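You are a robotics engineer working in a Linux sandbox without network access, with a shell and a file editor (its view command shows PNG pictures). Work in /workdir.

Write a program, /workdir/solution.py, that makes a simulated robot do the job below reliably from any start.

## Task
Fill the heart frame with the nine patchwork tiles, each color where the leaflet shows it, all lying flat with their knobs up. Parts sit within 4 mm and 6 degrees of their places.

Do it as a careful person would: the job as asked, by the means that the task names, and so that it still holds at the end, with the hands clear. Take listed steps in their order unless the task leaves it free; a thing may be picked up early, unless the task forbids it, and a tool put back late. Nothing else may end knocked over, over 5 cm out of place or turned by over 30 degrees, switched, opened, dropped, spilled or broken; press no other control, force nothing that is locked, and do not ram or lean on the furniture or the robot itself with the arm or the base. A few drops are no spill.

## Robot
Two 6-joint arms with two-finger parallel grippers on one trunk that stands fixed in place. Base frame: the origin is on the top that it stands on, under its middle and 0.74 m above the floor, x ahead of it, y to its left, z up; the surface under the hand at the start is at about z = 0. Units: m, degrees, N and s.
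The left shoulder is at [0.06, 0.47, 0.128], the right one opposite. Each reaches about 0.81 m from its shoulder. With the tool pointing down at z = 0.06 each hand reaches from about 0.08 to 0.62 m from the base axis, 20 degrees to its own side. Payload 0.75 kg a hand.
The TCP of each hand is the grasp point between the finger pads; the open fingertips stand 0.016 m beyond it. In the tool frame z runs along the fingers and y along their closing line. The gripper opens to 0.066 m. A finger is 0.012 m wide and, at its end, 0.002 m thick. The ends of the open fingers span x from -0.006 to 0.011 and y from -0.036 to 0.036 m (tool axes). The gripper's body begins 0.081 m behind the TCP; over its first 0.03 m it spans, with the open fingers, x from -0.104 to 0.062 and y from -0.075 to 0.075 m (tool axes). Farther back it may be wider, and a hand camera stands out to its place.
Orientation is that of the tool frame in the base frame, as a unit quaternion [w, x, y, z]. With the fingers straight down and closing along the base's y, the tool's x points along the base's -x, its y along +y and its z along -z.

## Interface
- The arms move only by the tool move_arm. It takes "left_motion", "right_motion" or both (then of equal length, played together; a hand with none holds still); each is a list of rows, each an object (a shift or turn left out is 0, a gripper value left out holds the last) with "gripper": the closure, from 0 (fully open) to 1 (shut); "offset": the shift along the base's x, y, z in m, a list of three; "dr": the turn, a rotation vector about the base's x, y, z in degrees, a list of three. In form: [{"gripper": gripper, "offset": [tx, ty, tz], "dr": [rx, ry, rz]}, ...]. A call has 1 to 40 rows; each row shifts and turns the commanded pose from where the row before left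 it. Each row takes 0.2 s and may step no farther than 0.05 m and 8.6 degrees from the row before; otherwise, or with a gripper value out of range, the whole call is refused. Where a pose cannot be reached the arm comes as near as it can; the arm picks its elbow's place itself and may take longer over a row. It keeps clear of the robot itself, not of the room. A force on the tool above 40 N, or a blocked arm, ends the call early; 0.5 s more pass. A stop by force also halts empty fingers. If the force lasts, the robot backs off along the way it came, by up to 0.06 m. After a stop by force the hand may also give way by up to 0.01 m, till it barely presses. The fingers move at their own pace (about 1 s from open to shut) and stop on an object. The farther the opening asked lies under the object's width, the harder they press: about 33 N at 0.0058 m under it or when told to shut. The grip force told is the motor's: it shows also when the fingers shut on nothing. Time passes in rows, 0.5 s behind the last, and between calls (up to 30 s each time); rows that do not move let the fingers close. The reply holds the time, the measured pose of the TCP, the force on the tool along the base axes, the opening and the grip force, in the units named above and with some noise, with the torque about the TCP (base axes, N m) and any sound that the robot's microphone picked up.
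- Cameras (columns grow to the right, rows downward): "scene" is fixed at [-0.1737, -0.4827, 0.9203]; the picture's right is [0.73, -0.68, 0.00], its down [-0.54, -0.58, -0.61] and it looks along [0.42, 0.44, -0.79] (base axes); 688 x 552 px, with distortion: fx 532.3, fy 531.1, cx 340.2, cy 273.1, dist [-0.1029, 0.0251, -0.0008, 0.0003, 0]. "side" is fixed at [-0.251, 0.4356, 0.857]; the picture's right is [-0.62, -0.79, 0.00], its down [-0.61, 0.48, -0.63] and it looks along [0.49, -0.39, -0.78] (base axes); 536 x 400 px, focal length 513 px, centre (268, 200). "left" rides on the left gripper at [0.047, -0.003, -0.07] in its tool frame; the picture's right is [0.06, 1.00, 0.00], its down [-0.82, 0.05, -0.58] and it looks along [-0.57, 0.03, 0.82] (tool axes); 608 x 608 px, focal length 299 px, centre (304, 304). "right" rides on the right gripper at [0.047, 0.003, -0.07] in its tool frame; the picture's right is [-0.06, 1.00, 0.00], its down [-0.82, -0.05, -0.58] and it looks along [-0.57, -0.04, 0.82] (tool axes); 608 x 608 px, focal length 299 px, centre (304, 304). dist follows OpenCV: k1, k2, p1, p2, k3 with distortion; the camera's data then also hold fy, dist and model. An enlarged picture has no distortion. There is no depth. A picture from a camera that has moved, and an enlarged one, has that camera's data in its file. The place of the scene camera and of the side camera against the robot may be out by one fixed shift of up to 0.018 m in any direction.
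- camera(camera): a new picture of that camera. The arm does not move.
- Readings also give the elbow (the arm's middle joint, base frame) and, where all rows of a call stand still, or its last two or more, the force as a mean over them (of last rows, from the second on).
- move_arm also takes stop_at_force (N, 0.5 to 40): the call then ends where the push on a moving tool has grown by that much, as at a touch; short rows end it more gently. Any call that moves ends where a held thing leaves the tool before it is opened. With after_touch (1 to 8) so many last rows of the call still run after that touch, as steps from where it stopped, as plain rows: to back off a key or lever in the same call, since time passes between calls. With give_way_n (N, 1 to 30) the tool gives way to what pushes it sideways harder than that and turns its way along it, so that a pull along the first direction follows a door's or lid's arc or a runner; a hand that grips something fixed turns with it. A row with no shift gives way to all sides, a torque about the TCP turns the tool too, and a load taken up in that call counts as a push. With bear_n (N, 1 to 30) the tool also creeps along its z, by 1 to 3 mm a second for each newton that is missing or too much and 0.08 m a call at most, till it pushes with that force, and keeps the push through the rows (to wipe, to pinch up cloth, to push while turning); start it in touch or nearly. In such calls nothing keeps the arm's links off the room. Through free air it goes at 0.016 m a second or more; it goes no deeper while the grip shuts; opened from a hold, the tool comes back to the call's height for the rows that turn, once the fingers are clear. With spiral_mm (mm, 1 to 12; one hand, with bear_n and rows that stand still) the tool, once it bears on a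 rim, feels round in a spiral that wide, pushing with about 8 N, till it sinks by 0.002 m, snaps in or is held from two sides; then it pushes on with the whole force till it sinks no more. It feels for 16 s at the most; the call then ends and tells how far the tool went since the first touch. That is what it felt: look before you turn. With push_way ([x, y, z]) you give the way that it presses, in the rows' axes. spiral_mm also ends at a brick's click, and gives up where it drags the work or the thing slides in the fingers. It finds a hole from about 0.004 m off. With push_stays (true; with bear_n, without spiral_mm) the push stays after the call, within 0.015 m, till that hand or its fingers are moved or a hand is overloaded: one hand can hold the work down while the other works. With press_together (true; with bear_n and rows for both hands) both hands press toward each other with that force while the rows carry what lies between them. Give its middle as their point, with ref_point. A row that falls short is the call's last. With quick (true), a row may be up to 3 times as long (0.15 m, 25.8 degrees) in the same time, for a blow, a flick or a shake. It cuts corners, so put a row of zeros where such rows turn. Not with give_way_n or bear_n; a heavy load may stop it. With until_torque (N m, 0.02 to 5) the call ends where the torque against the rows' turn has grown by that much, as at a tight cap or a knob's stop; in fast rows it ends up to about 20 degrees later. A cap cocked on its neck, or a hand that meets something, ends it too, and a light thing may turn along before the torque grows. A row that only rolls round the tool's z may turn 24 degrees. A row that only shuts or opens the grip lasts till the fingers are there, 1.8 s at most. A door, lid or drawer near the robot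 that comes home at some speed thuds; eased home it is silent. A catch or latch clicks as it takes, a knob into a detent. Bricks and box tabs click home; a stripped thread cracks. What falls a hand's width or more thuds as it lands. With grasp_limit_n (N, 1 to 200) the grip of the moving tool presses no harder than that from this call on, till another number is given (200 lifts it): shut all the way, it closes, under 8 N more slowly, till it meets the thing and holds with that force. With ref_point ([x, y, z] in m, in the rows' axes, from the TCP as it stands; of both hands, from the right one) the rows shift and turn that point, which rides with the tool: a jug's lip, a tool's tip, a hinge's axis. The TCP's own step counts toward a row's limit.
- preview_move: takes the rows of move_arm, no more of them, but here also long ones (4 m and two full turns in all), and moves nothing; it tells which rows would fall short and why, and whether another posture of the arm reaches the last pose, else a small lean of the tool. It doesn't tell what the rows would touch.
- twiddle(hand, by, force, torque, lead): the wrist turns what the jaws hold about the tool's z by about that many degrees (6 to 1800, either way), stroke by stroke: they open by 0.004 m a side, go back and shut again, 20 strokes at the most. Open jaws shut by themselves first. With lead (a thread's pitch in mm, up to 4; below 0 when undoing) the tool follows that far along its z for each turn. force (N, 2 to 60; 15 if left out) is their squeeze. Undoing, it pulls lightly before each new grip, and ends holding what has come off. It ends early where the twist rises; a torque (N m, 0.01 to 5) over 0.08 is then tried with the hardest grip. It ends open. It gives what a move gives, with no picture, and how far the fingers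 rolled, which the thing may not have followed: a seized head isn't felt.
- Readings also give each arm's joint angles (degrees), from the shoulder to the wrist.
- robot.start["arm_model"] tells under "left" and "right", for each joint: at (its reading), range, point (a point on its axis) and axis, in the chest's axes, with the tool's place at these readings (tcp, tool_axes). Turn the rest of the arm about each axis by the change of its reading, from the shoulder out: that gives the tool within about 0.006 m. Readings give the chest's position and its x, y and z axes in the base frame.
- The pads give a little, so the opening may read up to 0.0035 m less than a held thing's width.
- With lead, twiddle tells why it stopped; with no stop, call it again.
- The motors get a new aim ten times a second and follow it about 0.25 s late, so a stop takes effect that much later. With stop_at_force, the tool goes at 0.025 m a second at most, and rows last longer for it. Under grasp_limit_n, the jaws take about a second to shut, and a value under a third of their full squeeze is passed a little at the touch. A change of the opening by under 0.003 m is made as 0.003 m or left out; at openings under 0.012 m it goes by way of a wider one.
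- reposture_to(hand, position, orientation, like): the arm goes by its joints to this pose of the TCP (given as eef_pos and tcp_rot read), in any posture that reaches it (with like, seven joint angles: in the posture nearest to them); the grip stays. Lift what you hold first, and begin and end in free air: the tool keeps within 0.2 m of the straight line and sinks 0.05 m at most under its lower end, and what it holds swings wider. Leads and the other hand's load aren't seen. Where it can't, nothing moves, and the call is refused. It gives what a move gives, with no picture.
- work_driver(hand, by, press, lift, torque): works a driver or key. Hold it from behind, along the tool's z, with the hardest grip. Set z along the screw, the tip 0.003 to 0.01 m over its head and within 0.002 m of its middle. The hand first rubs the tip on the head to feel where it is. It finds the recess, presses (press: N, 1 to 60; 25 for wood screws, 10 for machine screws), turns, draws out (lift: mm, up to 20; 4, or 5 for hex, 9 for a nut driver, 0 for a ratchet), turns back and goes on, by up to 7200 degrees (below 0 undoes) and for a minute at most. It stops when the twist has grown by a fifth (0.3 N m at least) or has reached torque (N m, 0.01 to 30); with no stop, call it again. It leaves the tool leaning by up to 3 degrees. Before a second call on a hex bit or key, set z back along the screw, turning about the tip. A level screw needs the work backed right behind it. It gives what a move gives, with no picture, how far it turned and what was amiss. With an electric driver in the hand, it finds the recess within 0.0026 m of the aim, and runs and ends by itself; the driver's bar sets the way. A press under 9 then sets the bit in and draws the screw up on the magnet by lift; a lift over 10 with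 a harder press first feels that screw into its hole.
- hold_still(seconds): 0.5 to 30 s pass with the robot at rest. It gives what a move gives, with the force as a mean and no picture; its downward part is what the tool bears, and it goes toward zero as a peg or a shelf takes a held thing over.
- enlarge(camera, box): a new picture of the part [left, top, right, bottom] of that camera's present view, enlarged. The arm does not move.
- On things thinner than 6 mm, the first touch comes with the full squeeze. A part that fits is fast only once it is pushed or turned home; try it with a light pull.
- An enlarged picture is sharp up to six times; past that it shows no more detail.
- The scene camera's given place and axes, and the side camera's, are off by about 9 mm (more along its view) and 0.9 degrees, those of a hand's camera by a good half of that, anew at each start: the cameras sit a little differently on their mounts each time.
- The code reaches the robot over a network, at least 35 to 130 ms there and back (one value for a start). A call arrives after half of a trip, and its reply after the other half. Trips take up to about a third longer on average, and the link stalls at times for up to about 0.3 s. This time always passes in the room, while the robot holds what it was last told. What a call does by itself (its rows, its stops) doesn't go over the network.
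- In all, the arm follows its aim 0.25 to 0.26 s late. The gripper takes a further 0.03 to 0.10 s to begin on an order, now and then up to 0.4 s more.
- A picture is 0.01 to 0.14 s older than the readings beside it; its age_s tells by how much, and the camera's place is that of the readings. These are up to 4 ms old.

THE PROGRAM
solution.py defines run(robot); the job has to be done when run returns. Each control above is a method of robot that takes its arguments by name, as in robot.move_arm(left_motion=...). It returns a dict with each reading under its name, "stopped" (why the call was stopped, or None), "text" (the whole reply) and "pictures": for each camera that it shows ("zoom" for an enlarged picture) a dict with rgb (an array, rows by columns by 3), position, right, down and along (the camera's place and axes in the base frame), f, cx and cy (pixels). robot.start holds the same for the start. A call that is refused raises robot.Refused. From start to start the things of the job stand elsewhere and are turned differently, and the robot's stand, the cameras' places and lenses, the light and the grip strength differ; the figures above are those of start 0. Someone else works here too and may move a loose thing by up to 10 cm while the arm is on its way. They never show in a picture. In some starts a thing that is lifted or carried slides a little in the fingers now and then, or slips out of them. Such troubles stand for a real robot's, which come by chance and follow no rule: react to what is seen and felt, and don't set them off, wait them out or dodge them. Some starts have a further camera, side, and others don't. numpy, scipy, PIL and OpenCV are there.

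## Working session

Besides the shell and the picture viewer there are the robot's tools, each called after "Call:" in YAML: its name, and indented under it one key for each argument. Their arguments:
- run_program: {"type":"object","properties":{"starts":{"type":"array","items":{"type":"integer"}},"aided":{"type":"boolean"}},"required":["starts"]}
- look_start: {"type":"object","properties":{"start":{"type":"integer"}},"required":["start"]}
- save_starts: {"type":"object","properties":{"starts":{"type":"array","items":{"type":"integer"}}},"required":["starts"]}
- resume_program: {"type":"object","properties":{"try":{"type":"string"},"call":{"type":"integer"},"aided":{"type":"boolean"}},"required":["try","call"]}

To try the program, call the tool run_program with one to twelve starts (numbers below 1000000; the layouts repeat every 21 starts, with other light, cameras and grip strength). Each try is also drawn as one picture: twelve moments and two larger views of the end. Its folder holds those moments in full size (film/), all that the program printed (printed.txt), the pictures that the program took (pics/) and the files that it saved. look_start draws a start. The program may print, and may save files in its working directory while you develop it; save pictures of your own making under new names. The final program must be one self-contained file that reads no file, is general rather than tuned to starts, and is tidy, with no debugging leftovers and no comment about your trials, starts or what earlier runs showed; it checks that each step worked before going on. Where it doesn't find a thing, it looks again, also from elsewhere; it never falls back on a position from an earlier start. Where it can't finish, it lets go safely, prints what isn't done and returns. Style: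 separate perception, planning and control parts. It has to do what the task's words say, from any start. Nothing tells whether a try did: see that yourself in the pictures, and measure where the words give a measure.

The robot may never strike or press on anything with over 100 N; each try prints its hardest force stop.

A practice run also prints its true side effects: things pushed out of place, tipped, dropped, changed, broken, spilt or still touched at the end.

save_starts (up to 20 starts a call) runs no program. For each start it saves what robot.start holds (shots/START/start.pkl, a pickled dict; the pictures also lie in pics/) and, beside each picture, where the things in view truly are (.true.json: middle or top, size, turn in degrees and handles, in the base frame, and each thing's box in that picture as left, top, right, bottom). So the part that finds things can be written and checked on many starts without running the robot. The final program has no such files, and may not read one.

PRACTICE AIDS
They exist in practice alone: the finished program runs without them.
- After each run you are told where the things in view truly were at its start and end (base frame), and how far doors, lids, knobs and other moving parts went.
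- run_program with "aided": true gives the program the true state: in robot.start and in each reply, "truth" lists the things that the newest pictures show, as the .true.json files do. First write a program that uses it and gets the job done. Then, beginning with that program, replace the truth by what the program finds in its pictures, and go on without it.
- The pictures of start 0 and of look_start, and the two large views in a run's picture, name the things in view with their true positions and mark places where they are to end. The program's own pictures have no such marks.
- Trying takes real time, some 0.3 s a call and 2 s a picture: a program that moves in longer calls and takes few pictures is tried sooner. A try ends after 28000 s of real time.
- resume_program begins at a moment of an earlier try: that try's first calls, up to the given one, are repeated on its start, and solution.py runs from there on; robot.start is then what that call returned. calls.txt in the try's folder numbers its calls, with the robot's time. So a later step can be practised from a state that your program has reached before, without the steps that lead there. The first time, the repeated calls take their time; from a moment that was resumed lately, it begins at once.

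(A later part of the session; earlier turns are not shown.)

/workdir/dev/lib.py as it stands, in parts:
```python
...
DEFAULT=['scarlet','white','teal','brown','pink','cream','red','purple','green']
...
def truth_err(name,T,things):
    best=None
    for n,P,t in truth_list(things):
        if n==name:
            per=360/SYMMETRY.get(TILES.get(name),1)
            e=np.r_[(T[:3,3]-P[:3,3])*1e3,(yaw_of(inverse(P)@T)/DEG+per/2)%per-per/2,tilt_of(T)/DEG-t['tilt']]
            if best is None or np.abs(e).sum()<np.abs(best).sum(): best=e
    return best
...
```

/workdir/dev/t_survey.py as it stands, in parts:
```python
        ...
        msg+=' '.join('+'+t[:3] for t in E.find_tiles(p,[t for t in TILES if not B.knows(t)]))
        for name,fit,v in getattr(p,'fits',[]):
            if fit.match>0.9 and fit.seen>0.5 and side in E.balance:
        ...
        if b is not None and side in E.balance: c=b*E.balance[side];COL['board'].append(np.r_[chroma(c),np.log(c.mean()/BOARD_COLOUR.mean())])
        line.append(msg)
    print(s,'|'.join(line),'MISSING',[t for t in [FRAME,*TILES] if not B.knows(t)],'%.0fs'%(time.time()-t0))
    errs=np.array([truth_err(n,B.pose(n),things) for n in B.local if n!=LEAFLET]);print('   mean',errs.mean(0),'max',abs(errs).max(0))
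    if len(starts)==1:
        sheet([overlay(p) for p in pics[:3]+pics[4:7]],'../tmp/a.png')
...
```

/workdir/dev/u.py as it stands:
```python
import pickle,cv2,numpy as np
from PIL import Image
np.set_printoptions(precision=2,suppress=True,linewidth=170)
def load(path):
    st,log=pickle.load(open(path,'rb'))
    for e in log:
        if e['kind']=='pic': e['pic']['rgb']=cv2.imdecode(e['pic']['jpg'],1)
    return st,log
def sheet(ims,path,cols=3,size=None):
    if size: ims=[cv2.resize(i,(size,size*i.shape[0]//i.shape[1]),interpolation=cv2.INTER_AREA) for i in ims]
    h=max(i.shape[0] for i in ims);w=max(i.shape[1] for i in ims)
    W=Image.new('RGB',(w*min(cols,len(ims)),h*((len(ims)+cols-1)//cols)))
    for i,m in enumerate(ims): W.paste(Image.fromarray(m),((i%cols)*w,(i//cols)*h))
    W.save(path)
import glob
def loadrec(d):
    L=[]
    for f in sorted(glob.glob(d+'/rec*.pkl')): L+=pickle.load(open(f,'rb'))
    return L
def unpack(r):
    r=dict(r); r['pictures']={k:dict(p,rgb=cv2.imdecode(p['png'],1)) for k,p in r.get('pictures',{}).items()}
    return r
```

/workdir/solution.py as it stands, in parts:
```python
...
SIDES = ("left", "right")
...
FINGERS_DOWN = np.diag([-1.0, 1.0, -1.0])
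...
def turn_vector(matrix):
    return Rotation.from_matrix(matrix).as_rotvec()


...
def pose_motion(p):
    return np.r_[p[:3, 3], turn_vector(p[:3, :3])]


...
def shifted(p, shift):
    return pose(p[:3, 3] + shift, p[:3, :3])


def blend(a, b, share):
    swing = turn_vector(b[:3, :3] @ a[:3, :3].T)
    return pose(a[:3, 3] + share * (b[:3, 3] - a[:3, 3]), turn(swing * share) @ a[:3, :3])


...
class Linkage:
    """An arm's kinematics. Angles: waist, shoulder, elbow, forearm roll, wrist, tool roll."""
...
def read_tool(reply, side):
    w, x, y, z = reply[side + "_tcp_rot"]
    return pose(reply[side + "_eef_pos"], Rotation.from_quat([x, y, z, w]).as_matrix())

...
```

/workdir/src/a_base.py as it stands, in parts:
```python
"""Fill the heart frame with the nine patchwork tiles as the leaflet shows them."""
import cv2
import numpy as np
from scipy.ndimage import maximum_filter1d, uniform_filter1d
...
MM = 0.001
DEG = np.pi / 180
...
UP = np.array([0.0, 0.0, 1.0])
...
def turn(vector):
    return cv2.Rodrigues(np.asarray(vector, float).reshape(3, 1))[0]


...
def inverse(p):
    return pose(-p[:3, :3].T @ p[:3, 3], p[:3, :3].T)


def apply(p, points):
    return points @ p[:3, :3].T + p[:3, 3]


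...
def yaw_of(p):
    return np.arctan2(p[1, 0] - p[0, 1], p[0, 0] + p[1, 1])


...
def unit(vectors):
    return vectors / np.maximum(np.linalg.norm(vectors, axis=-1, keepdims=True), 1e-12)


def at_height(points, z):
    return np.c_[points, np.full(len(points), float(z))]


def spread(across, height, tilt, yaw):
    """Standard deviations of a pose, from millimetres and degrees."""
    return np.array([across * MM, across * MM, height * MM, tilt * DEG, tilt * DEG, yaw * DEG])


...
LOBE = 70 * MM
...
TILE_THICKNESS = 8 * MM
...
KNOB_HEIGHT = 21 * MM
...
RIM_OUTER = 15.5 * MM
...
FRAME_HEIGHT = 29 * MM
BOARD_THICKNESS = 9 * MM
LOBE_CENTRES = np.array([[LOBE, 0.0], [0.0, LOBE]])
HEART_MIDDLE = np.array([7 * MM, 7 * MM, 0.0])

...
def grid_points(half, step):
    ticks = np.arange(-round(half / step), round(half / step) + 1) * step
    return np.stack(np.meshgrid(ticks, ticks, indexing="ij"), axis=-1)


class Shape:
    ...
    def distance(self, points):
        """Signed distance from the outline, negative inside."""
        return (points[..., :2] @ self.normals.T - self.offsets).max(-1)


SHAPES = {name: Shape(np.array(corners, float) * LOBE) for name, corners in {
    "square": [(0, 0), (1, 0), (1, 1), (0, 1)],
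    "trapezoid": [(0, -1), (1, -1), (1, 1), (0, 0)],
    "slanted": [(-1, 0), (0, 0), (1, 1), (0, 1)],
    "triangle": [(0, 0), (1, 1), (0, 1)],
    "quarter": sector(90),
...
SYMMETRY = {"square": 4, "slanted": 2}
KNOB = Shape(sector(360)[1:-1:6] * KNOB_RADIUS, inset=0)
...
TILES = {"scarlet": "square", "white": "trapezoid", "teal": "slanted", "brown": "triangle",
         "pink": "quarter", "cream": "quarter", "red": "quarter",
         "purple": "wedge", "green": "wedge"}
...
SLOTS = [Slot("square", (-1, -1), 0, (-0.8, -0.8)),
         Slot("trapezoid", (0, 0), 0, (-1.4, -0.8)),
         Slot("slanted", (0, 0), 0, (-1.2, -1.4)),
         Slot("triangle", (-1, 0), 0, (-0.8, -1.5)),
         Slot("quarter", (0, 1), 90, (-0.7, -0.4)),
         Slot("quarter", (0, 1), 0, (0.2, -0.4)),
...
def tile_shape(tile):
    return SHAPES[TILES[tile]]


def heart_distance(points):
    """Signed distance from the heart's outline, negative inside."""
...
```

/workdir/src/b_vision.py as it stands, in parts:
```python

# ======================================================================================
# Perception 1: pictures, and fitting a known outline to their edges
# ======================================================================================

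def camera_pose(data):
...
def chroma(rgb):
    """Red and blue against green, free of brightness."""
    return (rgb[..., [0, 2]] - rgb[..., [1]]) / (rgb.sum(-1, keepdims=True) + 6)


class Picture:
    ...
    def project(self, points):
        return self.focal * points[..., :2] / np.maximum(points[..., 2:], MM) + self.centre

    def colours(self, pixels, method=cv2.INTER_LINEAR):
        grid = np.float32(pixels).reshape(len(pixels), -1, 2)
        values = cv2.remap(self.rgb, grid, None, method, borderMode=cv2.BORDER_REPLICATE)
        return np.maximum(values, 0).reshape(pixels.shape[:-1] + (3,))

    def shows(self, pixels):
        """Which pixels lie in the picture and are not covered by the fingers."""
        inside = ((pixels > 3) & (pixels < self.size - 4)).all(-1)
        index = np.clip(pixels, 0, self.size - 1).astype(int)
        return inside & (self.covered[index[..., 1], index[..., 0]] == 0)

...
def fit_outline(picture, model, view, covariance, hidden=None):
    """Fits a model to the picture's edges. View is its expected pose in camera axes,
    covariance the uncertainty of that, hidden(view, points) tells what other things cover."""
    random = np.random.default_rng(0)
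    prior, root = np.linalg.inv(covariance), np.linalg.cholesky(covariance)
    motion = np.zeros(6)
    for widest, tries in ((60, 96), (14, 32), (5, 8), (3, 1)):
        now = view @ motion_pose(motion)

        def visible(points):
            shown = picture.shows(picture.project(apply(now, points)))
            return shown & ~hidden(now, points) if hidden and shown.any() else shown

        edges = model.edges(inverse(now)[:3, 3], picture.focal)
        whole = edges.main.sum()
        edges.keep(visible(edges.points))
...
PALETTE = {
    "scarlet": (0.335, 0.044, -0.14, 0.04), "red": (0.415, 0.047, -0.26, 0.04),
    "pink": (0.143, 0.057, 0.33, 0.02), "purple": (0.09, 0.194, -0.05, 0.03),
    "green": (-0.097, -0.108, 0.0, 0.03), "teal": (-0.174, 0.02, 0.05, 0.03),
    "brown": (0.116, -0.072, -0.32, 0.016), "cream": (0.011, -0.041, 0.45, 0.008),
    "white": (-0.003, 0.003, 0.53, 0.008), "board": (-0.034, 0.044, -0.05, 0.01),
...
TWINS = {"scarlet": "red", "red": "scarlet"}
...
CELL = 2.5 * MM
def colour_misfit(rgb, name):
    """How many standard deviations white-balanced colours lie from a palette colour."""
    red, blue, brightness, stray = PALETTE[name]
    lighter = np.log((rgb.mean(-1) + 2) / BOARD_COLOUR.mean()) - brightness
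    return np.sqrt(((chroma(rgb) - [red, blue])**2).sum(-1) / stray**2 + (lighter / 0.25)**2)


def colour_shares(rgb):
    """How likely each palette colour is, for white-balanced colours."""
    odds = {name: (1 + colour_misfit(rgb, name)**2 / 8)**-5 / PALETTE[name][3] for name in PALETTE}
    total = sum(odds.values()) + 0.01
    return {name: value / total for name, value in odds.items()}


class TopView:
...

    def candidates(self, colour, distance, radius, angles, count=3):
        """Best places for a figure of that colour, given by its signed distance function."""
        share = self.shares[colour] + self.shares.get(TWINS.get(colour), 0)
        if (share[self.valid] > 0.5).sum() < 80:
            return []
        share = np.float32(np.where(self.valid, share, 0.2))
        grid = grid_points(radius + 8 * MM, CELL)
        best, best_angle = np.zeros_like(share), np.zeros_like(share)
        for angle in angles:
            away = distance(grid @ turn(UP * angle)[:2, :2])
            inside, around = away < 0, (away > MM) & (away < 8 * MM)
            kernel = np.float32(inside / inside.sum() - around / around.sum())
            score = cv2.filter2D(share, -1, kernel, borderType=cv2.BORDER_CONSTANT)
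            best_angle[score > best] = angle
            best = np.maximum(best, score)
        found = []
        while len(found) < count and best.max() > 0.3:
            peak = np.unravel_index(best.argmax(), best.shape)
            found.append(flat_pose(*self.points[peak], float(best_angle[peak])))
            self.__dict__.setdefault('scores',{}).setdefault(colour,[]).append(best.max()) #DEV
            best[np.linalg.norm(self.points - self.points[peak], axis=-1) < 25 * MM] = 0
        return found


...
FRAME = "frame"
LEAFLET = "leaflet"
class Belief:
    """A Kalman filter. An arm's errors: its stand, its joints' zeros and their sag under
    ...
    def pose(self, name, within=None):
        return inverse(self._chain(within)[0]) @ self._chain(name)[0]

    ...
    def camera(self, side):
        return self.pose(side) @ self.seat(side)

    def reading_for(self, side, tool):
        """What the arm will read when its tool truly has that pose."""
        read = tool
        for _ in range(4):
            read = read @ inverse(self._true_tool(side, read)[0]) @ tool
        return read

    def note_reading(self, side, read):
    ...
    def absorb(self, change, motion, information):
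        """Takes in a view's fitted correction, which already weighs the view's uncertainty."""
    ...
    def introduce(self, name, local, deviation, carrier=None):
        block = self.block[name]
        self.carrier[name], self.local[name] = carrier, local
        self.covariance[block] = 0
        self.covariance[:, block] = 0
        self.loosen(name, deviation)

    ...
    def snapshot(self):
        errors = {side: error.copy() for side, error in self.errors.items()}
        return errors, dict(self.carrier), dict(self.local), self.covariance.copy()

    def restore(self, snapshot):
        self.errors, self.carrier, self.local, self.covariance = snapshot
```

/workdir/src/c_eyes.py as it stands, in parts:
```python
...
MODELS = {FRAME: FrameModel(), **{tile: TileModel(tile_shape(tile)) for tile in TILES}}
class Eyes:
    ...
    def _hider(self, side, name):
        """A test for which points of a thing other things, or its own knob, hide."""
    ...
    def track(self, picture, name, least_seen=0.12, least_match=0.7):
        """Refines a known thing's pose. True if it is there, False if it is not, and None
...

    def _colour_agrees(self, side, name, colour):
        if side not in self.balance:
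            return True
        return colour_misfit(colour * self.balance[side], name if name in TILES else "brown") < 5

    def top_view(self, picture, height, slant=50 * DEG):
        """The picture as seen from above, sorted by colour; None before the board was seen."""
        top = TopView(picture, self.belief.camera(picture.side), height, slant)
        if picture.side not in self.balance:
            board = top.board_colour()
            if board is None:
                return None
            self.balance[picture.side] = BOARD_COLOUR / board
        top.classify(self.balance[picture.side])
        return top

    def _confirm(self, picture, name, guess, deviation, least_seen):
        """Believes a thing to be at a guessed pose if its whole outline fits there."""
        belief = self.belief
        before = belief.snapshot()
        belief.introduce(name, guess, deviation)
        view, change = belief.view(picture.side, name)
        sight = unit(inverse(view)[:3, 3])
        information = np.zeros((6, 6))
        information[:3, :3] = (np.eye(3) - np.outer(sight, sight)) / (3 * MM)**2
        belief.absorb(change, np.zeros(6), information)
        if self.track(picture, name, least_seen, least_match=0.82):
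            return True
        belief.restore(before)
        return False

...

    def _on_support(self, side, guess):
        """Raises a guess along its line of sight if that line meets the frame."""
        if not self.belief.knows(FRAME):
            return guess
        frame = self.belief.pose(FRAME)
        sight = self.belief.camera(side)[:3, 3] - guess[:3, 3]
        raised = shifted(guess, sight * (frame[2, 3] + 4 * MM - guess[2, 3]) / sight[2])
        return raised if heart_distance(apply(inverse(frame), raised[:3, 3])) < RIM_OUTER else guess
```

View /workdir/tmp/a.png

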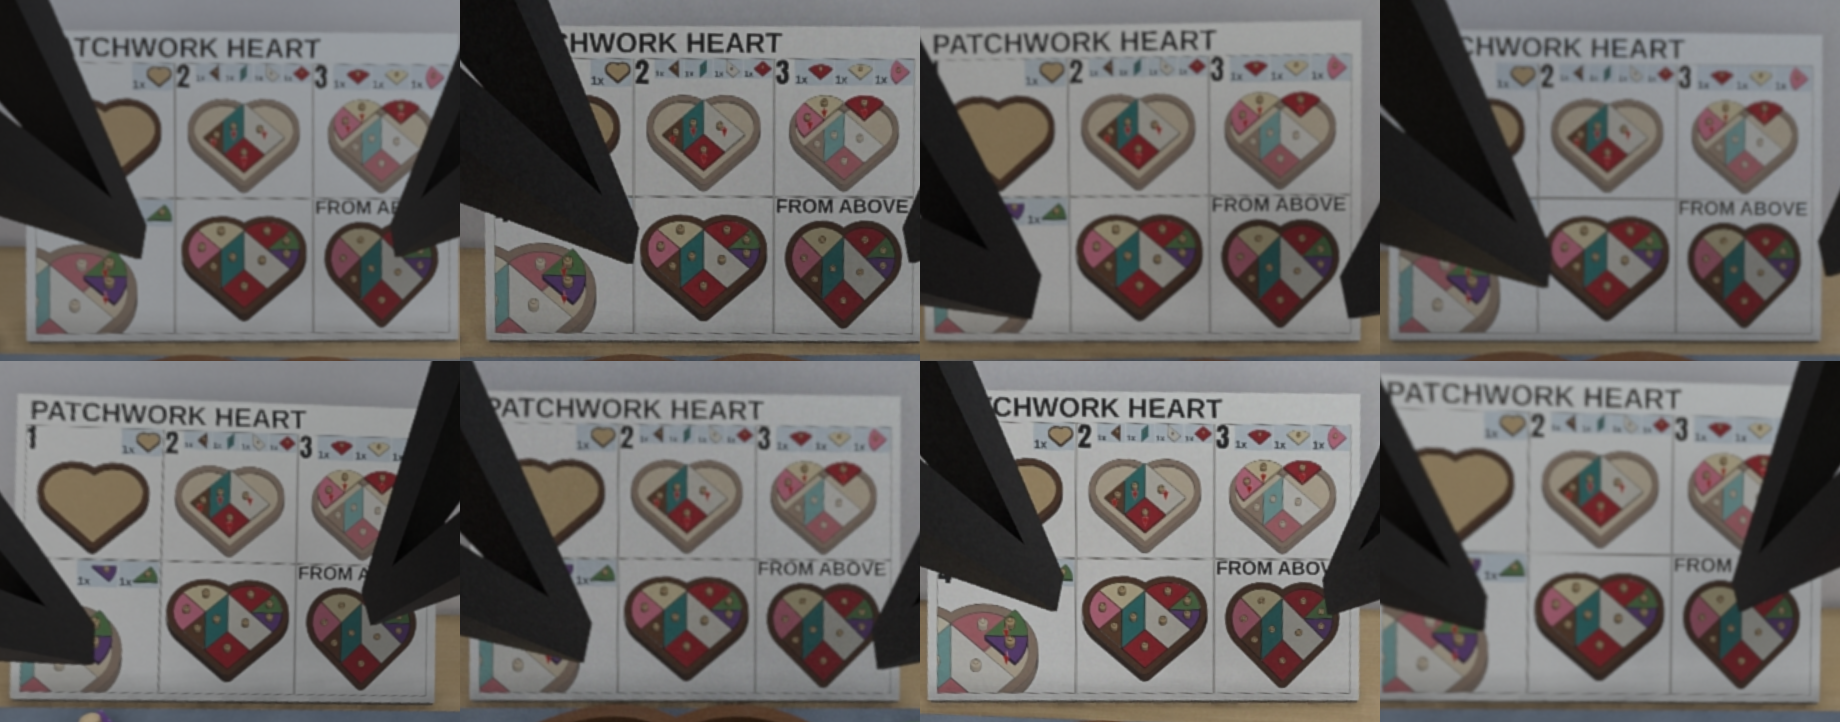

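```bash
cd /workdir && python - <<'EOF'
p='src/a_base.py';s=open(p).read()
s=s.replace('''HEART_MIDDLE =''','''LEAFLET_WIDTH = 420 * MM
LEAFLET_LENGTH = 310 * MM
LEAFLET_SLOPE = np.array([np.cos(60 * DEG), 0.0, np.sin(60 * DEG)])
HEART_MIDDLE =''')
s=s.replace('import cv2\n','from itertools import permutations, product\n\nimport cv2\n')
open(p,'w').write(s)

p='src/b_vision.py';s=open(p).read()
s=s.replace('''    motion = np.zeros(6)
    for widest, tries in ((60, 96), (14, 32), (5, 8), (3, 1)):
        now''','''    motion, reach = np.zeros(6), np.inf
    for widest, tries in ((60, 96), (28, 64), (12, 32), (5, 8), (3, 1)):
        if widest > reach:
            continue
        now''')
s=s.replace('''    def candidates(self, colour, distance, radius, angles, count=3):''','''    def candidates(self, colour, distance, radius, angles, least):''')
s=s.replace("while len(found) < count and best.max() > 0.3:","while len(found) < 3 and best.max() > least:")
s=s.replace('''

# ======================================================================================
# Perception 3''','''

def read_colours(picture, view, balance):
    """Finds the finished heart on the leaflet, whose foot has that pose in camera axes, and
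    returns the tile that it shows in each slot. None if it can't be made out."""
    across, up = np.meshgrid(np.arange(-LEAFLET_WIDTH / 2, LEAFLET_WIDTH / 2, CELL),
                             np.arange(0, LEAFLET_LENGTH, CELL), indexing="ij")
    pixels = picture.project(apply(view, up[..., None] * LEAFLET_SLOPE - across[..., None] * [0, 1, 0]))
    tint, shown = chroma(picture.colours(pixels) * balance), picture.shows(pixels)
    likeness = {}
    for tile in TILES:
        own = np.array(PALETTE[tile][:2])
        stray = 0.025 + 0.35 * np.linalg.norm(own)
        likeness[tile] = np.float32(shown * np.exp(-0.5 * ((tint - own)**2).sum(-1) / stray**2))
    choices = [[tile for tile in TILES if TILES[tile] == slot.kind] for slot in SLOTS]
    layouts = [layout for layout in product(*choices) if len(set(layout)) == len(SLOTS)]

    best_score, best_layout = 0.45, None
    for scale, squeeze in product(np.geomspace(0.3, 0.7, 14), (1, 0.88)):
        grid = grid_points(2 * LOBE * scale, CELL) / [scale, scale * squeeze]
        in_frame = grid @ turn(UP * 45 * DEG)[:2]
        fits = []
        for slot, tiles in zip(SLOTS, choices):
            inside = SHAPES[slot.kind].distance(apply(inverse(slot.pose), in_frame)) < -4 * MM
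            kernel = np.float32(inside / inside.sum())
            fits.append({tile: cv2.filter2D(likeness[tile], -1, kernel, borderType=cv2.BORDER_CONSTANT)
                         for tile in tiles})
        for layout in layouts:
            score = np.min([fit[tile] for fit, tile in zip(fits, layout)], axis=0).max()
            picture.__dict__.setdefault('lay',{}).setdefault(layout,[]).append(score) #DEV
            if score > best_score:
                best_score, best_layout = score, layout
    return best_layout


# ======================================================================================
# Perception 3''')
open(p,'w').write(s)

p='src/c_eyes.py';s=open(p).read()
a=s.index('    def _colour_agrees');b=s.index('    def top_view')
s=s[:a]+'''    def _colour_agrees(self, side, name, colour):
        if side not in self.balance:
            return True
        own = name if name in TILES else "brown"
        misfit = {other: colour_misfit(colour * self.balance[side], other) for other in TILES}
        return misfit[own] < 5 and misfit[own] < min(misfit.values()) + 1

'''+s[b:]
a=s.index('    def _confirm');b=s.index('    def _on_support')
s=s[:a]+'''    def _suppose(self, picture, name, guess, deviation):
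        """Enters a thing at a guessed pose, tied to the line of sight that it was seen on."""
        self.belief.introduce(name, guess, deviation)
        view, change = self.belief.view(picture.side, name)
        sight = unit(inverse(view)[:3, 3])
        information = np.zeros((6, 6))
        information[:3, :3] = (np.eye(3) - np.outer(sight, sight)) / (3 * MM)**2
        information[5, 5] = (deviation[5] / 2)**-2
        self.belief.absorb(change, np.zeros(6), information)

    def _confirm(self, picture, name, guess, deviation, least_seen):
        """Believes a thing to be at a guessed pose if its whole outline fits there."""
        before = self.belief.snapshot()
        self._suppose(picture, name, guess, deviation)
        if (self.track(picture, name, least_seen, least_match=0.88)
                and (name == FRAME or self._is_whole_tile(picture, name))):
            return True
        self.belief.restore(before)
        return False

    def _is_whole_tile(self, picture, tile):
        """Whether the tile's colour fills the fitted outline, ends there, and has a knob on it."""
        view, shape = self.belief.view(picture.side, tile)[0], tile_shape(tile)

        def share(points, *colours):
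            shares = colour_shares(picture.colours(picture.project(apply(view, points)))
                                   * self.balance[picture.side])
            return sum(shares.get(colour, 0) for colour in colours) > 0.4

        face = MODELS[tile].face
        face = face[picture.shows(picture.project(apply(view, face)))
                    & ~self._hider(picture.side, tile)(view, face)]
        beyond = shape.edge + 3 * MM * shape.edge_normals
        filled = share(face, tile, TWINS.get(tile)).mean()
        spilt = (share(at_height(beyond, 0), tile, TWINS.get(tile))
                 & share(at_height(beyond, -TILE_THICKNESS), tile, TWINS.get(tile))).mean()
        knob = share(at_height(KNOB.corners / 2, KNOB_HEIGHT), "wood", "shade", "cream").mean()
        self.whole=(filled,spilt,knob); self.__dict__.setdefault('wholes',[]).append((tile,self.whole,self.last.match,self.last.maha,self.belief.pose(tile))) #DEV
        return filled > 0.75 and spilt < 0.3 and knob > 0.5

    def find_frame(self, picture):
        def rim(points):
            return np.abs(heart_distance(points) - RIM_OUTER / 2) - RIM_OUTER / 2

        top = self.top_view(picture, BOARD_THICKNESS + FRAME_HEIGHT)
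        guesses = top.candidates("brown", rim, 2 * LOBE + RIM_OUTER,
                                 np.arange(0, 360, 5) * DEG, 0.3) if top else []
        return any(self._confirm(picture, FRAME, guess, spread(40, 2, 1, 9), 0.5) for guess in guesses)

    def find_tiles(self, picture, tiles):
        """Searches the picture for these tiles; returns those that it found."""
        top = self.top_view(picture, BOARD_THICKNESS + TILE_THICKNESS) if tiles else None
        found = []
        for tile in tiles if top else []:
            shape = tile_shape(tile)
            angles = np.arange(0, 360 / SYMMETRY.get(TILES[tile], 1), 7.5) * DEG
            guesses = top.candidates(tile, shape.distance, shape.radius, angles, 0.5)
            if any(self._confirm(picture, tile, self._on_support(picture.side, guess),
                                 spread(40, 5, tilt, 16), 0.8)
                   for guess in guesses for tilt in (7, 22)):
                found.append(tile)
        return found

    def read_leaflet(self, picture):
        """Finds the leaflet by its foot and returns the tile for each slot, or None."""
        def foot(points):
            beside = np.maximum(-points[..., 0], np.abs(points[..., 1]) - LEAFLET_WIDTH / 2)
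            return np.where(points[..., 0] > 12 * MM, np.inf, beside)

        top = self.top_view(picture, 0, slant=68 * DEG)
        guesses = top.candidates("white", foot, LEAFLET_WIDTH / 2,
                                 np.arange(-45, 45, 1.5) * DEG, 0.5) if top else []
        for guess in guesses:
            view = inverse(self.belief.camera(picture.side)) @ guess
            layout = read_colours(picture, view, self.balance[picture.side])
            if layout:
                self._suppose(picture, LEAFLET, guess, spread(40, 1, 1, 5))
                return layout
        return None

'''+s[b:]
open(p,'w').write(s)

p='dev/t_survey.py';s=open(p).read()
a=s.index("        for name,fit,v in getattr");b=s.index("        line.append")
s=s[:a]+s[b:]
s=s.replace("    print(s,'|'","    lay=E.read_leaflet(p);sc=sorted([max(v) for v in p.lay.values()])[-2:];t=[t for t in things if 'leaf' in t['name']][0];g=B.pose(LEAFLET)\n    line.append('%s %.2f %.2f %s %.1f'%(list(lay)==DEFAULT,*sc,np.round(apply(g,np.array([.095,0,0]))[:2]-t['centre'][:2],3)*1e3,yaw_of(g)/DEG-90-t['yaw']))\n    print(s,'|'")
s=s.replace("    if len(starts)==1:","    for t,w,m,ma,T in E.wholes:\n        e=truth_err(t,T,things);good=np.hypot(*e[:2])<35\n        if not good or w[0]<.9 or w[1]>.1 or w[2]<.8: print('     ',t,good,np.array(w),'%.2f %.1f'%(m,ma))\n    if len(starts)==1:")
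open(p,'w').write(s)
EOF
cd dev && python t_survey.py
```

```text
1 +frame +sca +pin +gre|+whi +bro +cre +red +pur|||+tea||||True 0.33 0.70 [ 8. 10.] 0.5 MISSING [] 6s
   mean [ 3.65 -1.07  0.39 -0.15  0.6 ] max [5.83 2.04 2.35 0.57 1.46]
2 +sca +tea +pin +gre|+whi +red|!pink(0.93) +bro +cre +pur||||+frame ||True 0.38 0.71 [ 3. -0.] 1.5 MISSING [] 7s
   mean [-3.02  3.08  0.82  0.12 -0.19] max [6.18 4.97 4.24 0.61 6.78]
      pink True [0.96 0.   0.5 ] 0.99 1.9
      purple True [0.98 0.   0.7 ] 0.91 0.9
3 +sca +pin +gre|+whi +cre +red +pur|+bro||+tea||+frame ||True 0.38 0.70 [ 2. -4.] -0.0 MISSING [] 7s
   mean [ 0.64  0.19 -0.08 -0.03  0.89] max [2.25 3.08 1.58 0.48 2.16]
      brown False [1.   0.86 1.  ] 0.91 3.0
4 +sca +tea +pin|+bro +cre +red +pur|+frame |+whi|!white(0.59) +gre||||True 0.35 0.69 [-1. 11.] -1.0 MISSING [] 7s
   mean [-2.42  0.05  0.07 -0.01  0.22] max [3.8  2.3  1.53 0.74 2.06]
6 +sca +pin|+whi +bro +cre +red|!scarlet(0.84) +pur||+tea +gre||+frame ||True 0.35 0.69 [ -2. -14.] -0.5 MISSING [] 7s
   mean [-0.8  -1.81  0.09 -0.96  0.33] max [7.72 6.52 5.54 2.07 2.41]
8 +sca +tea +pin +gre|+whi +bro +cre +red +pur|||||+frame ||True 0.35 0.69 [-3.  7.] 0.0 MISSING [] 6s
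   mean [-5.34 -0.71 -0.06  0.22  0.55] max [7.14 1.38 1.53 0.65 1.22]
10 +sca +pin +gre|+whi +bro +cre +red +pur|cream:m4.6 ||+tea||+frame ||True 0.34 0.67 [10. -3.] -1.0 MISSING [] 6s
   mean [ 5.33  3.01  0.92 -0.34  1.09] max [7.71 5.1  5.96 0.61 3.17]
      white False [1. 0. 1.] 1.00 1.8
11 +sca +pin +gre|+whi +cre +red +pur|!pink(0.70) +bro||+tea||FING0.84/1.00 +frame ||True 0.34 0.69 [-1.  7.] -0.0 MISSING [] 7s
   mean [-2.39  0.65 -0.94  0.37  0.69] max [5.2  2.09 3.41 1.22 1.52]
12 +tea +pin +gre|+whi +red +pur|+cre||+sca||+frame ||True 0.35 0.72 [6. 7.] 0.0 MISSING ['brown'] 8s
   mean [ 1.75  1.06  1.38  0.29 -0.62] max [4.4  1.92 3.9  3.06 6.85]
      white False [0.93 0.72 0.  ] 0.88 2.7
      pink True [0.97 0.   0.7 ] 0.98 1.5
13 +sca +pin +gre|+whi +bro +cre +red||+pur|+tea||+frame ||True 0.33 0.69 [ 3. -2.] -0.0 MISSING [] 7s
   mean [-1.11  1.09  0.04  0.02  0.53] max [2.26 2.53 2.09 0.4  1.53]
15 +sca +tea +gre|+whi +red +pur|+bro +cre||+frame |+pin|||True 0.35 0.70 [ 7. 16.] 0.5 MISSING [] 7s
   mean [2.41 1.01 0.44 0.34 0.13] max [3.93 3.1  2.87 0.91 2.38]
18 +sca +pin +gre|+whi +red +pur|+bro +cre||||+frame ||True 0.38 0.72 [ 2. 13.] -1.0 MISSING ['teal'] 7s
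   mean [-2.86  0.16  0.59  0.1   0.29] max [7.94 5.84 3.57 0.77 3.36]
```

```bash
cd /workdir/dev && sed -i 's/and knob > 0.5/and knob > 0.3/' ../src/c_eyes.py && python - <<'EOF'
from lib import *
for s,key in ((10,'trapez'),(12,'triang')):
    L=loadrec(f'../runs/006_start{s}')
    print(s,{(tuple(t['centre']),t['yaw'],t['tilt']) for n,k,r in L for t in r.get('truth',[]) if key in t['name']})
EOF
python t_survey.py 12
```

```text
10 {((0.481, 0.348, 0.024), 117.0, 9)}
12 {((0.166, -0.102, 0.02), -3.0, 16)}
12 +tea +pin +gre|+whi +red +pur|+cre||+sca||+frame ||True 0.35 0.72 [6. 7.] 0.0 MISSING ['brown'] 8s
   mean [ 1.75  1.06  1.38  0.29 -0.62] max [4.4  1.92 3.9  3.06 6.85]
      white False [0.93 0.72 0.  ] 0.88 2.7
      pink True [0.97 0.   0.7 ] 0.98 1.5
[-0.03 -1.07  0.13 -0.63 -1.2  -0.74  0.    0.08  0.04 -0.    0.01  0.  ]
[ 0.65 -0.03  0.12 -1.67 -0.54 -0.12  0.    0.02 -0.01  0.14 -0.18  0.  ]
```

View /workdir/tmp/a.png

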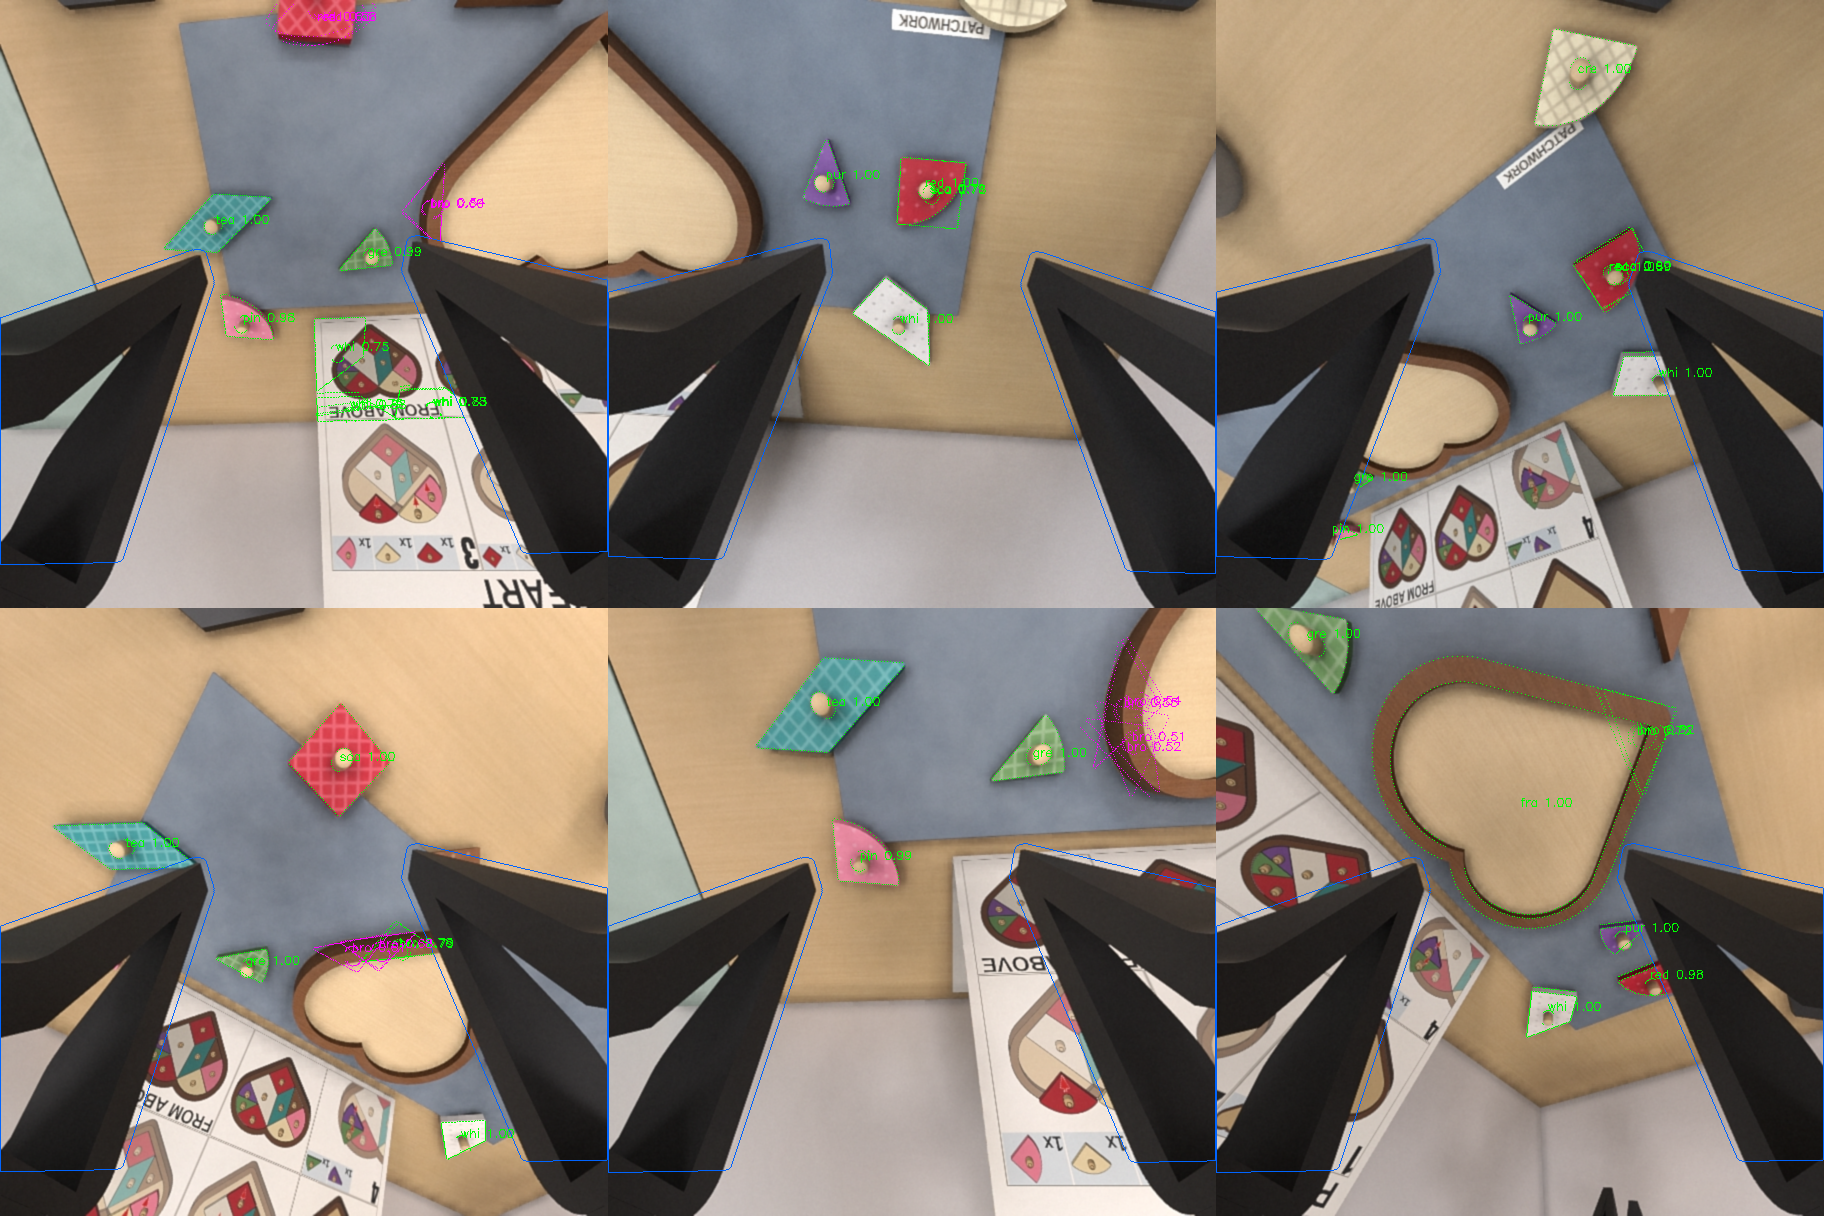

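```bash
cd /workdir && cat > src/e_arm.py <<'EOF'


# ======================================================================================
# Control 1: moving one soft, sticky arm
# ======================================================================================

class Setback(Exception):
    """A step did not work as planned."""


class Arm:
    """Moves a tool to true poses. The joints stick, so a precise approach first shakes them
    free with a fading sway and then comes straight down; what lag remains is learnt."""

    SWAY = np.array([0.6, 1.7, -1.5, 0.7, 1.0, 0.8]) * DEG
    ROWS_PER_CALL = 40

    def __init__(self, robot, side, belief):
        self.robot, self.side, self.belief = robot, side, belief
        self.linkage = belief.linkages[side]
        self.opening = robot.start[side + "_grip_width"]
        self.command = belief.read[side].copy()
        if np.linalg.norm(turn_vector(self.command[:3, :3] @ FINGERS_DOWN)) < 4 * DEG:
            self.command[:3, :3] = FINGERS_DOWN
        self.lag = np.zeros(6)

    @property
    def tool(self):
        return self.belief.pose(self.side)

    def _angles(self, tool):
        """The joint angles to ask for so that the tool comes to that true pose."""
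        return self.linkage.angles(self.belief.reading_for(self.side, tool)) - self.lag

    def _send(self, rows):
        try:
            reply = self.robot.move_arm(**{self.side + "_motion": rows})
        except self.robot.Refused as refusal:
            raise Setback(f"a move was refused: {refusal}") from refusal
        self.opening = reply[self.side + "_grip_width"]
        self.reply = reply #DEV
        for side in SIDES:
            self.belief.note_reading(side, read_tool(reply, side))
        return reply

    def _play(self, path):
        """Runs through a list of joint angles and lets the arm come to rest."""
        poses = [self.command]
        for angles in path:
            last, goal = poses[-1], self.linkage.tool(angles)
            step = pose_motion(inverse(last) @ goal)
            count = int(max(np.linalg.norm(step[:3]) / 0.045, np.linalg.norm(step[3:]) / (8.4 * DEG))) + 1
            poses += [blend(last, goal, (k + 1) / count) for k in range(count)]
        poses += poses[-1:] * 2
        for first in range(0, len(poses) - 1, self.ROWS_PER_CALL):
            part = poses[first:first + self.ROWS_PER_CALL + 1]
            reply = self._send([{"offset": (b[:3, 3] - a[:3, 3]).tolist(),
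                                 "dr": (turn_vector(b[:3, :3] @ a[:3, :3].T) / DEG).tolist()}
                                for a, b in zip(part, part[1:])])
            self.command = part[-1]
            if reply["stopped"] or "short" in reply["text"]:
                read = self.linkage.angles(self.belief.read[self.side])
                self.command = self.linkage.tool(read - self.lag)
                raise Setback(reply["stopped"] or "a move fell short")
EOF
cat > dev/exp4.py <<'EOF'

def run(robot):
    B=Belief(robot.start,{s:Linkage(robot.start,s) for s in SIDES}); A={s:Arm(robot,s,B) for s in SIDES}
    rng=np.random.default_rng(int(robot.start['arm_model']['left']['point'][1][0]*1e6)%1000+int(robot.start['pictures']['left']['rgb'].sum())%1000); out=[]
    def T(p,yaw): return pose(p,turn(UP*yaw*DEG)@FINGERS_DOWN)
    def line(a,g,step=0.03):
        s=a.command;n=int(max(np.linalg.norm(g[:3,3]-s[:3,3])/step,np.linalg.norm(turn_vector(g[:3,:3]@s[:3,:3].T))/DEG/8))+1
        return [a._angles(blend(s,g,(k+1)/n)) for k in range(n)]
    A['right']._play(line(A['right'],T((.3,-.4,.25),0)))
    for side,sg in (('left',1),('right',-1)):
        a=A[side]
        for i,(r,N,drop) in enumerate([(0.46,20,.02),(0.52,20,.02),(0.575,20,.02),(0.52,12,.02),(0.52,20,.035)]):
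            ang=-sg*rng.uniform(55,65)*DEG;rad=np.array([np.cos(ang),np.sin(ang),0]);tan=np.cross(UP,rad)
            g0=T(np.r_[(a.linkage.shoulder+r*rad)[:2],0.11],rng.uniform(-60,60)-sg*55)
            a._play(line(a,shifted(g0,UP*0.04)))
            for it in range(4):
                g=shifted(g0,rng.normal(size=3)*[.001,.001,.0005])
                top=a._angles(shifted(g,UP*drop))
                a._play([top+a.SWAY*(1-k/N)*np.cos(np.pi*k/2) for k in range(-1,N)]+[a._angles(shifted(g,UP*drop*(1-k/4))) for k in range(1,5)])
                def err(g):
                    d=(a.tool[:3,3]-g[:3,3])*1e3;w=turn_vector(a.tool[:3,:3]@g[:3,:3].T)/DEG
                    return np.array([d@rad,d@tan,d[2],w@rad,w@tan,w[2]])
                e=err(g);lag=a.linkage.angles(B.read[side])-a.linkage.angles(a.command)
                a.lag=lag;out.append(('arr',side,i,it,e,lag/DEG))
            h=a.tool
            for j,d in enumerate((.007,.014)):
                a._play([a._angles(shifted(h,-UP*(d-.0035))),a._angles(shifted(h,-UP*d))]);out.append(('down',side,i,j,err(shifted(h,-UP*d)),0))
        a._play(line(a,shifted(a.tool,UP*.1)));a._play(line(a,T((.3,sg*.4,.25),0)))
    print(a.reply['text'][:300])
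    import pickle;pickle.dump(out,open('out.pkl','wb'))
EOF
cat > build.sh <<'EOF'
#!/bin/bash
# ./build.sh final | ./build.sh [extra dev files]
cd /workdir
if [ "$1" = final ]; then cat src/*.py | grep -v '#DEV' > solution.py; else cat src/*.py "$@" dev/rec.py > solution.py; fi
python -m py_compile solution.py && wc -l solution.py
EOF
chmod +x build.sh && ./build.sh dev/exp4.py; grep -rh -i "short" runs/*/printed.txt | head -3 | cut -c1-600
```

```text
1119 solution.py
{'stopped': None, 'text': 'left hand would fall short: row 1 (row 1: joint 6 at its end (1 is at the shoulder); short by 0.001 m and 34.0 degrees; another posture of the arm reaches the last pose)', 'left hand would fall short': 'row 1 (row 1: joint 6 at its end (1 is at the shoulder); short by 0.001 m and 34.0 degrees; another posture of the arm reaches the last pose)', 'truth': [{'name': 'heart frame', 'centre': [0.328, 0.0, 0.024], 'size': [0.27, 0.25, 0.029], 'yaw': -89.0, 'tilt': 0, 'foot_top_z': [0.009, 0.038]}, {'name': 'square tile', 'centre': [0.33, -0.225, 0.024], 'size': [0.097, 0.0
```

Call:
run_program:
  starts: [0,1,2,3]
  aided: true

```text
start 0: the program crashed; ended at 63 s after 16 calls; force stops 0; side effects: none; picture: runs/007_start0/film.png
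truly, at the start (base frame, m): heart frame middle [0.328, 0.0, 0.024], turned -89.0 degrees; square tile middle [0.33, -0.225, 0.024], turned -130.0 degrees; trapezoid tile middle [0.434, 0.28, 0.024], turned -44.0 degrees; slanted tile middle [0.171, -0.272, 0.021], turned 7.0 degrees; triangle tile middle [0.178, 0.205, 0.024], turned -71.0 degrees; quarter tile middle [0.506, -0.374, 0.022], turned -123.0 degrees; quarter tile middle [0.196, 0.313, 0.024], turned 87.0 degrees; quarter tile middle [0.314, 0.315, 0.024], turned -44.0 degrees; wedge tile middle [0.432, -0.204, 0.024], turned -29.0 degrees; wedge tile middle [0.32, 0.203, 0.024], turned 21.0 degrees; patchwork project board middle [0.329, 0.0, 0.005], turned -89.0 degrees; patchwork leaflet middle [0.595, 0.006, 0.133], turned -89.0 degrees
truly, at the end (base frame, m): heart frame middle [0.328, 0.0, 0.024], turned -89.0 degrees; square tile middle [0.33, -0.225, 0.024], turned -130.0 degrees; trapezoid tile middle [0.434, 0.28, 0.024], turned -44.0 degrees; slanted tile middle [0.171, -0.272, 0.021], turned 7.0 degrees; triangle tile middle [0.178, 0.205, 0.024], turned -71.0 degrees; quarter tile middle [0.506, -0.374, 0.022], turned -123.0 degrees; quarter tile middle [0.196, 0.313, 0.024], turned 87.0 degrees; quarter tile middle [0.314, 0.315, 0.024], turned -44.0 degrees; wedge tile middle [0.432, -0.204, 0.024], turned -29.0 degrees; wedge tile middle [0.32, 0.203, 0.024], turned 21.0 degrees; patchwork project board middle [0.329, 0.0, 0.005], turned -89.0 degrees; patchwork leaflet middle [0.595, 0.006, 0.133], turned -89.0 degrees
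wall 40 cpu 0
Traceback (most recent call last):
  File "solution.py", line 1117, in run
    try: _inner_run(r)
         ~~~~~~~~~~^^^
  File "solution.py", line 1067, in run
    a._play(line(a,shifted(g0,UP*0.04)))
    ~~~~~~~^^^^^^^^^^^^^^^^^^^^^^^^^^^^^
  File "solution.py", line 1052, in _play
    raise Setback(reply["stopped"] or "a move fell short")
<run_path>.Setback: a move fell short

start 1: the program crashed; ended at 65 s after 16 calls; force stops 0; side effects: none; picture: runs/007_start1/film.png
truly, at the start (base frame, m): heart frame middle [0.325, -0.014, 0.024], turned -93.0 degrees; square tile middle [0.308, -0.239, 0.024], turned -134.0 degrees; trapezoid tile middle [0.502, 0.315, 0.023], turned 149.0 degrees; slanted tile middle [0.174, -0.346, 0.024], turned -92.0 degrees; triangle tile middle [0.209, 0.249, 0.024], turned -123.0 degrees; quarter tile middle [0.39, -0.392, 0.024], turned 148.0 degrees; quarter tile middle [0.218, 0.388, 0.021], turned 83.0 degrees; quarter tile middle [0.332, 0.339, 0.024], turned 2.0 degrees; wedge tile middle [0.412, -0.225, 0.024], turned -33.0 degrees; wedge tile middle [0.296, 0.183, 0.024], turned 88.0 degrees; patchwork project board middle [0.326, -0.015, 0.005], turned -93.0 degrees; patchwork leaflet middle [0.604, -0.007, 0.133], turned -92.0 degrees
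truly, at the end (base frame, m): heart frame middle [0.325, -0.014, 0.024], turned -93.0 degrees; square tile middle [0.308, -0.239, 0.024], turned -134.0 degrees; trapezoid tile middle [0.502, 0.315, 0.023], turned 149.0 degrees; slanted tile middle [0.174, -0.346, 0.024], turned -92.0 degrees; triangle tile middle [0.209, 0.249, 0.024], turned -123.0 degrees; quarter tile middle [0.39, -0.392, 0.024], turned 148.0 degrees; quarter tile middle [0.218, 0.388, 0.021], turned 83.0 degrees; quarter tile middle [0.332, 0.339, 0.024], turned 2.0 degrees; wedge tile middle [0.412, -0.225, 0.024], turned -33.0 degrees; wedge tile middle [0.296, 0.183, 0.024], turned 88.0 degrees; patchwork project board middle [0.326, -0.015, 0.005], turned -93.0 degrees; patchwork leaflet middle [0.604, -0.007, 0.133], turned -92.0 degrees
wall 42 cpu 0
Traceback (most recent call last):
  File "solution.py", line 1117, in run
    try: _inner_run(r)
         ~~~~~~~~~~^^^
  File "solution.py", line 1067, in run
    a._play(line(a,shifted(g0,UP*0.04)))
    ~~~~~~~^^^^^^^^^^^^^^^^^^^^^^^^^^^^^
  File "solution.py", line 1052, in _play
    raise Setback(reply["stopped"] or "a move fell short")
<run_path>.Setback: a move fell short

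start 2: the program crashed; ended at 62 s after 16 calls; force stops 0; side effects: none; picture: runs/007_start2/film.png
truly, at the start (base frame, m): heart frame middle [0.337, 0.011, 0.024], turned -92.0 degrees; square tile middle [0.326, -0.214, 0.024], turned -133.0 degrees; trapezoid tile middle [0.499, 0.324, 0.025], turned 171.0 degrees; slanted tile middle [0.209, -0.341, 0.024], turned -5.0 degrees; triangle tile middle [0.219, 0.205, 0.024], turned 111.0 degrees; quarter tile middle [0.419, -0.38, 0.022], turned -30.0 degrees; quarter tile middle [0.209, 0.4, 0.023], turned 18.0 degrees; quarter tile middle [0.342, 0.326, 0.024], turned -47.0 degrees; wedge tile middle [0.429, -0.198, 0.024], turned -32.0 degrees; wedge tile middle [0.415, 0.189, 0.024], turned 165.0 degrees; patchwork project board middle [0.338, 0.011, 0.005], turned -92.0 degrees; patchwork leaflet middle [0.614, 0.003, 0.133], turned -93.0 degrees
truly, at the end (base frame, m): heart frame middle [0.337, 0.011, 0.024], turned -92.0 degrees; square tile middle [0.326, -0.214, 0.024], turned -133.0 degrees; trapezoid tile middle [0.499, 0.324, 0.025], turned 171.0 degrees; slanted tile middle [0.209, -0.341, 0.024], turned -5.0 degrees; triangle tile middle [0.219, 0.205, 0.024], turned 111.0 degrees; quarter tile middle [0.419, -0.38, 0.022], turned -30.0 degrees; quarter tile middle [0.209, 0.4, 0.023], turned 18.0 degrees; quarter tile middle [0.342, 0.326, 0.024], turned -47.0 degrees; wedge tile middle [0.429, -0.198, 0.024], turned -32.0 degrees; wedge tile middle [0.415, 0.189, 0.024], turned 165.0 degrees; patchwork project board middle [0.338, 0.011, 0.005], turned -92.0 degrees; patchwork leaflet middle [0.614, 0.003, 0.133], turned -93.0 degrees
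wall 39 cpu 0
Traceback (most recent call last):
  File "solution.py", line 1117, in run
    try: _inner_run(r)
         ~~~~~~~~~~^^^
  File "solution.py", line 1067, in run
    a._play(line(a,shifted(g0,UP*0.04)))
    ~~~~~~~^^^^^^^^^^^^^^^^^^^^^^^^^^^^^
  File "solution.py", line 1052, in _play
    raise Setback(reply["stopped"] or "a move fell short")
<run_path>.Setback: a move fell short

start 3: the program crashed; ended at 64 s after 16 calls; force stops 0; side effects: none; picture: runs/007_start3/film.png
truly, at the start (base frame, m): heart frame middle [0.32, 0.007, 0.024], turned -92.0 degrees; square tile middle [0.283, -0.206, 0.024], turned 154.0 degrees; trapezoid tile middle [0.482, 0.366, 0.024], turned 34.0 degrees; slanted tile middle [0.172, -0.251, 0.024], turned 178.0 degrees; triangle tile middle [0.191, 0.225, 0.024], turned 81.0 degrees; quarter tile middle [0.442, -0.331, 0.024], turned -160.0 degrees; quarter tile middle [0.228, 0.341, 0.024], turned -137.0 degrees; quarter tile middle [0.326, 0.323, 0.024], turned -47.0 degrees; wedge tile middle [0.411, -0.202, 0.024], turned -32.0 degrees; wedge tile middle [0.315, 0.201, 0.024], turned -125.0 degrees; patchwork project board middle [0.321, 0.007, 0.005], turned -92.0 degrees; patchwork leaflet middle [0.598, 0.012, 0.133], turned -93.0 degrees
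truly, at the end (base frame, m): heart frame middle [0.32, 0.007, 0.024], turned -92.0 degrees; square tile middle [0.283, -0.206, 0.024], turned 154.0 degrees; trapezoid tile middle [0.482, 0.366, 0.024], turned 34.0 degrees; slanted tile middle [0.172, -0.251, 0.024], turned 178.0 degrees; triangle tile middle [0.191, 0.225, 0.024], turned 81.0 degrees; quarter tile middle [0.442, -0.331, 0.024], turned -160.0 degrees; quarter tile middle [0.228, 0.341, 0.024], turned -137.0 degrees; quarter tile middle [0.326, 0.323, 0.024], turned -47.0 degrees; wedge tile middle [0.411, -0.202, 0.024], turned -32.0 degrees; wedge tile middle [0.315, 0.201, 0.024], turned -125.0 degrees; patchwork project board middle [0.321, 0.007, 0.005], turned -92.0 degrees; patchwork leaflet middle [0.598, 0.012, 0.133], turned -93.0 degrees
wall 40 cpu 0
Traceback (most recent call last):
  File "solution.py", line 1117, in run
    try: _inner_run(r)
         ~~~~~~~~~~^^^
  File "solution.py", line 1067, in run
    a._play(line(a,shifted(g0,UP*0.04)))
    ~~~~~~~^^^^^^^^^^^^^^^^^^^^^^^^^^^^^
  File "solution.py", line 1052, in _play
    raise Setback(reply["stopped"] or "a move fell short")
<run_path>.Setback: a move fell short
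```

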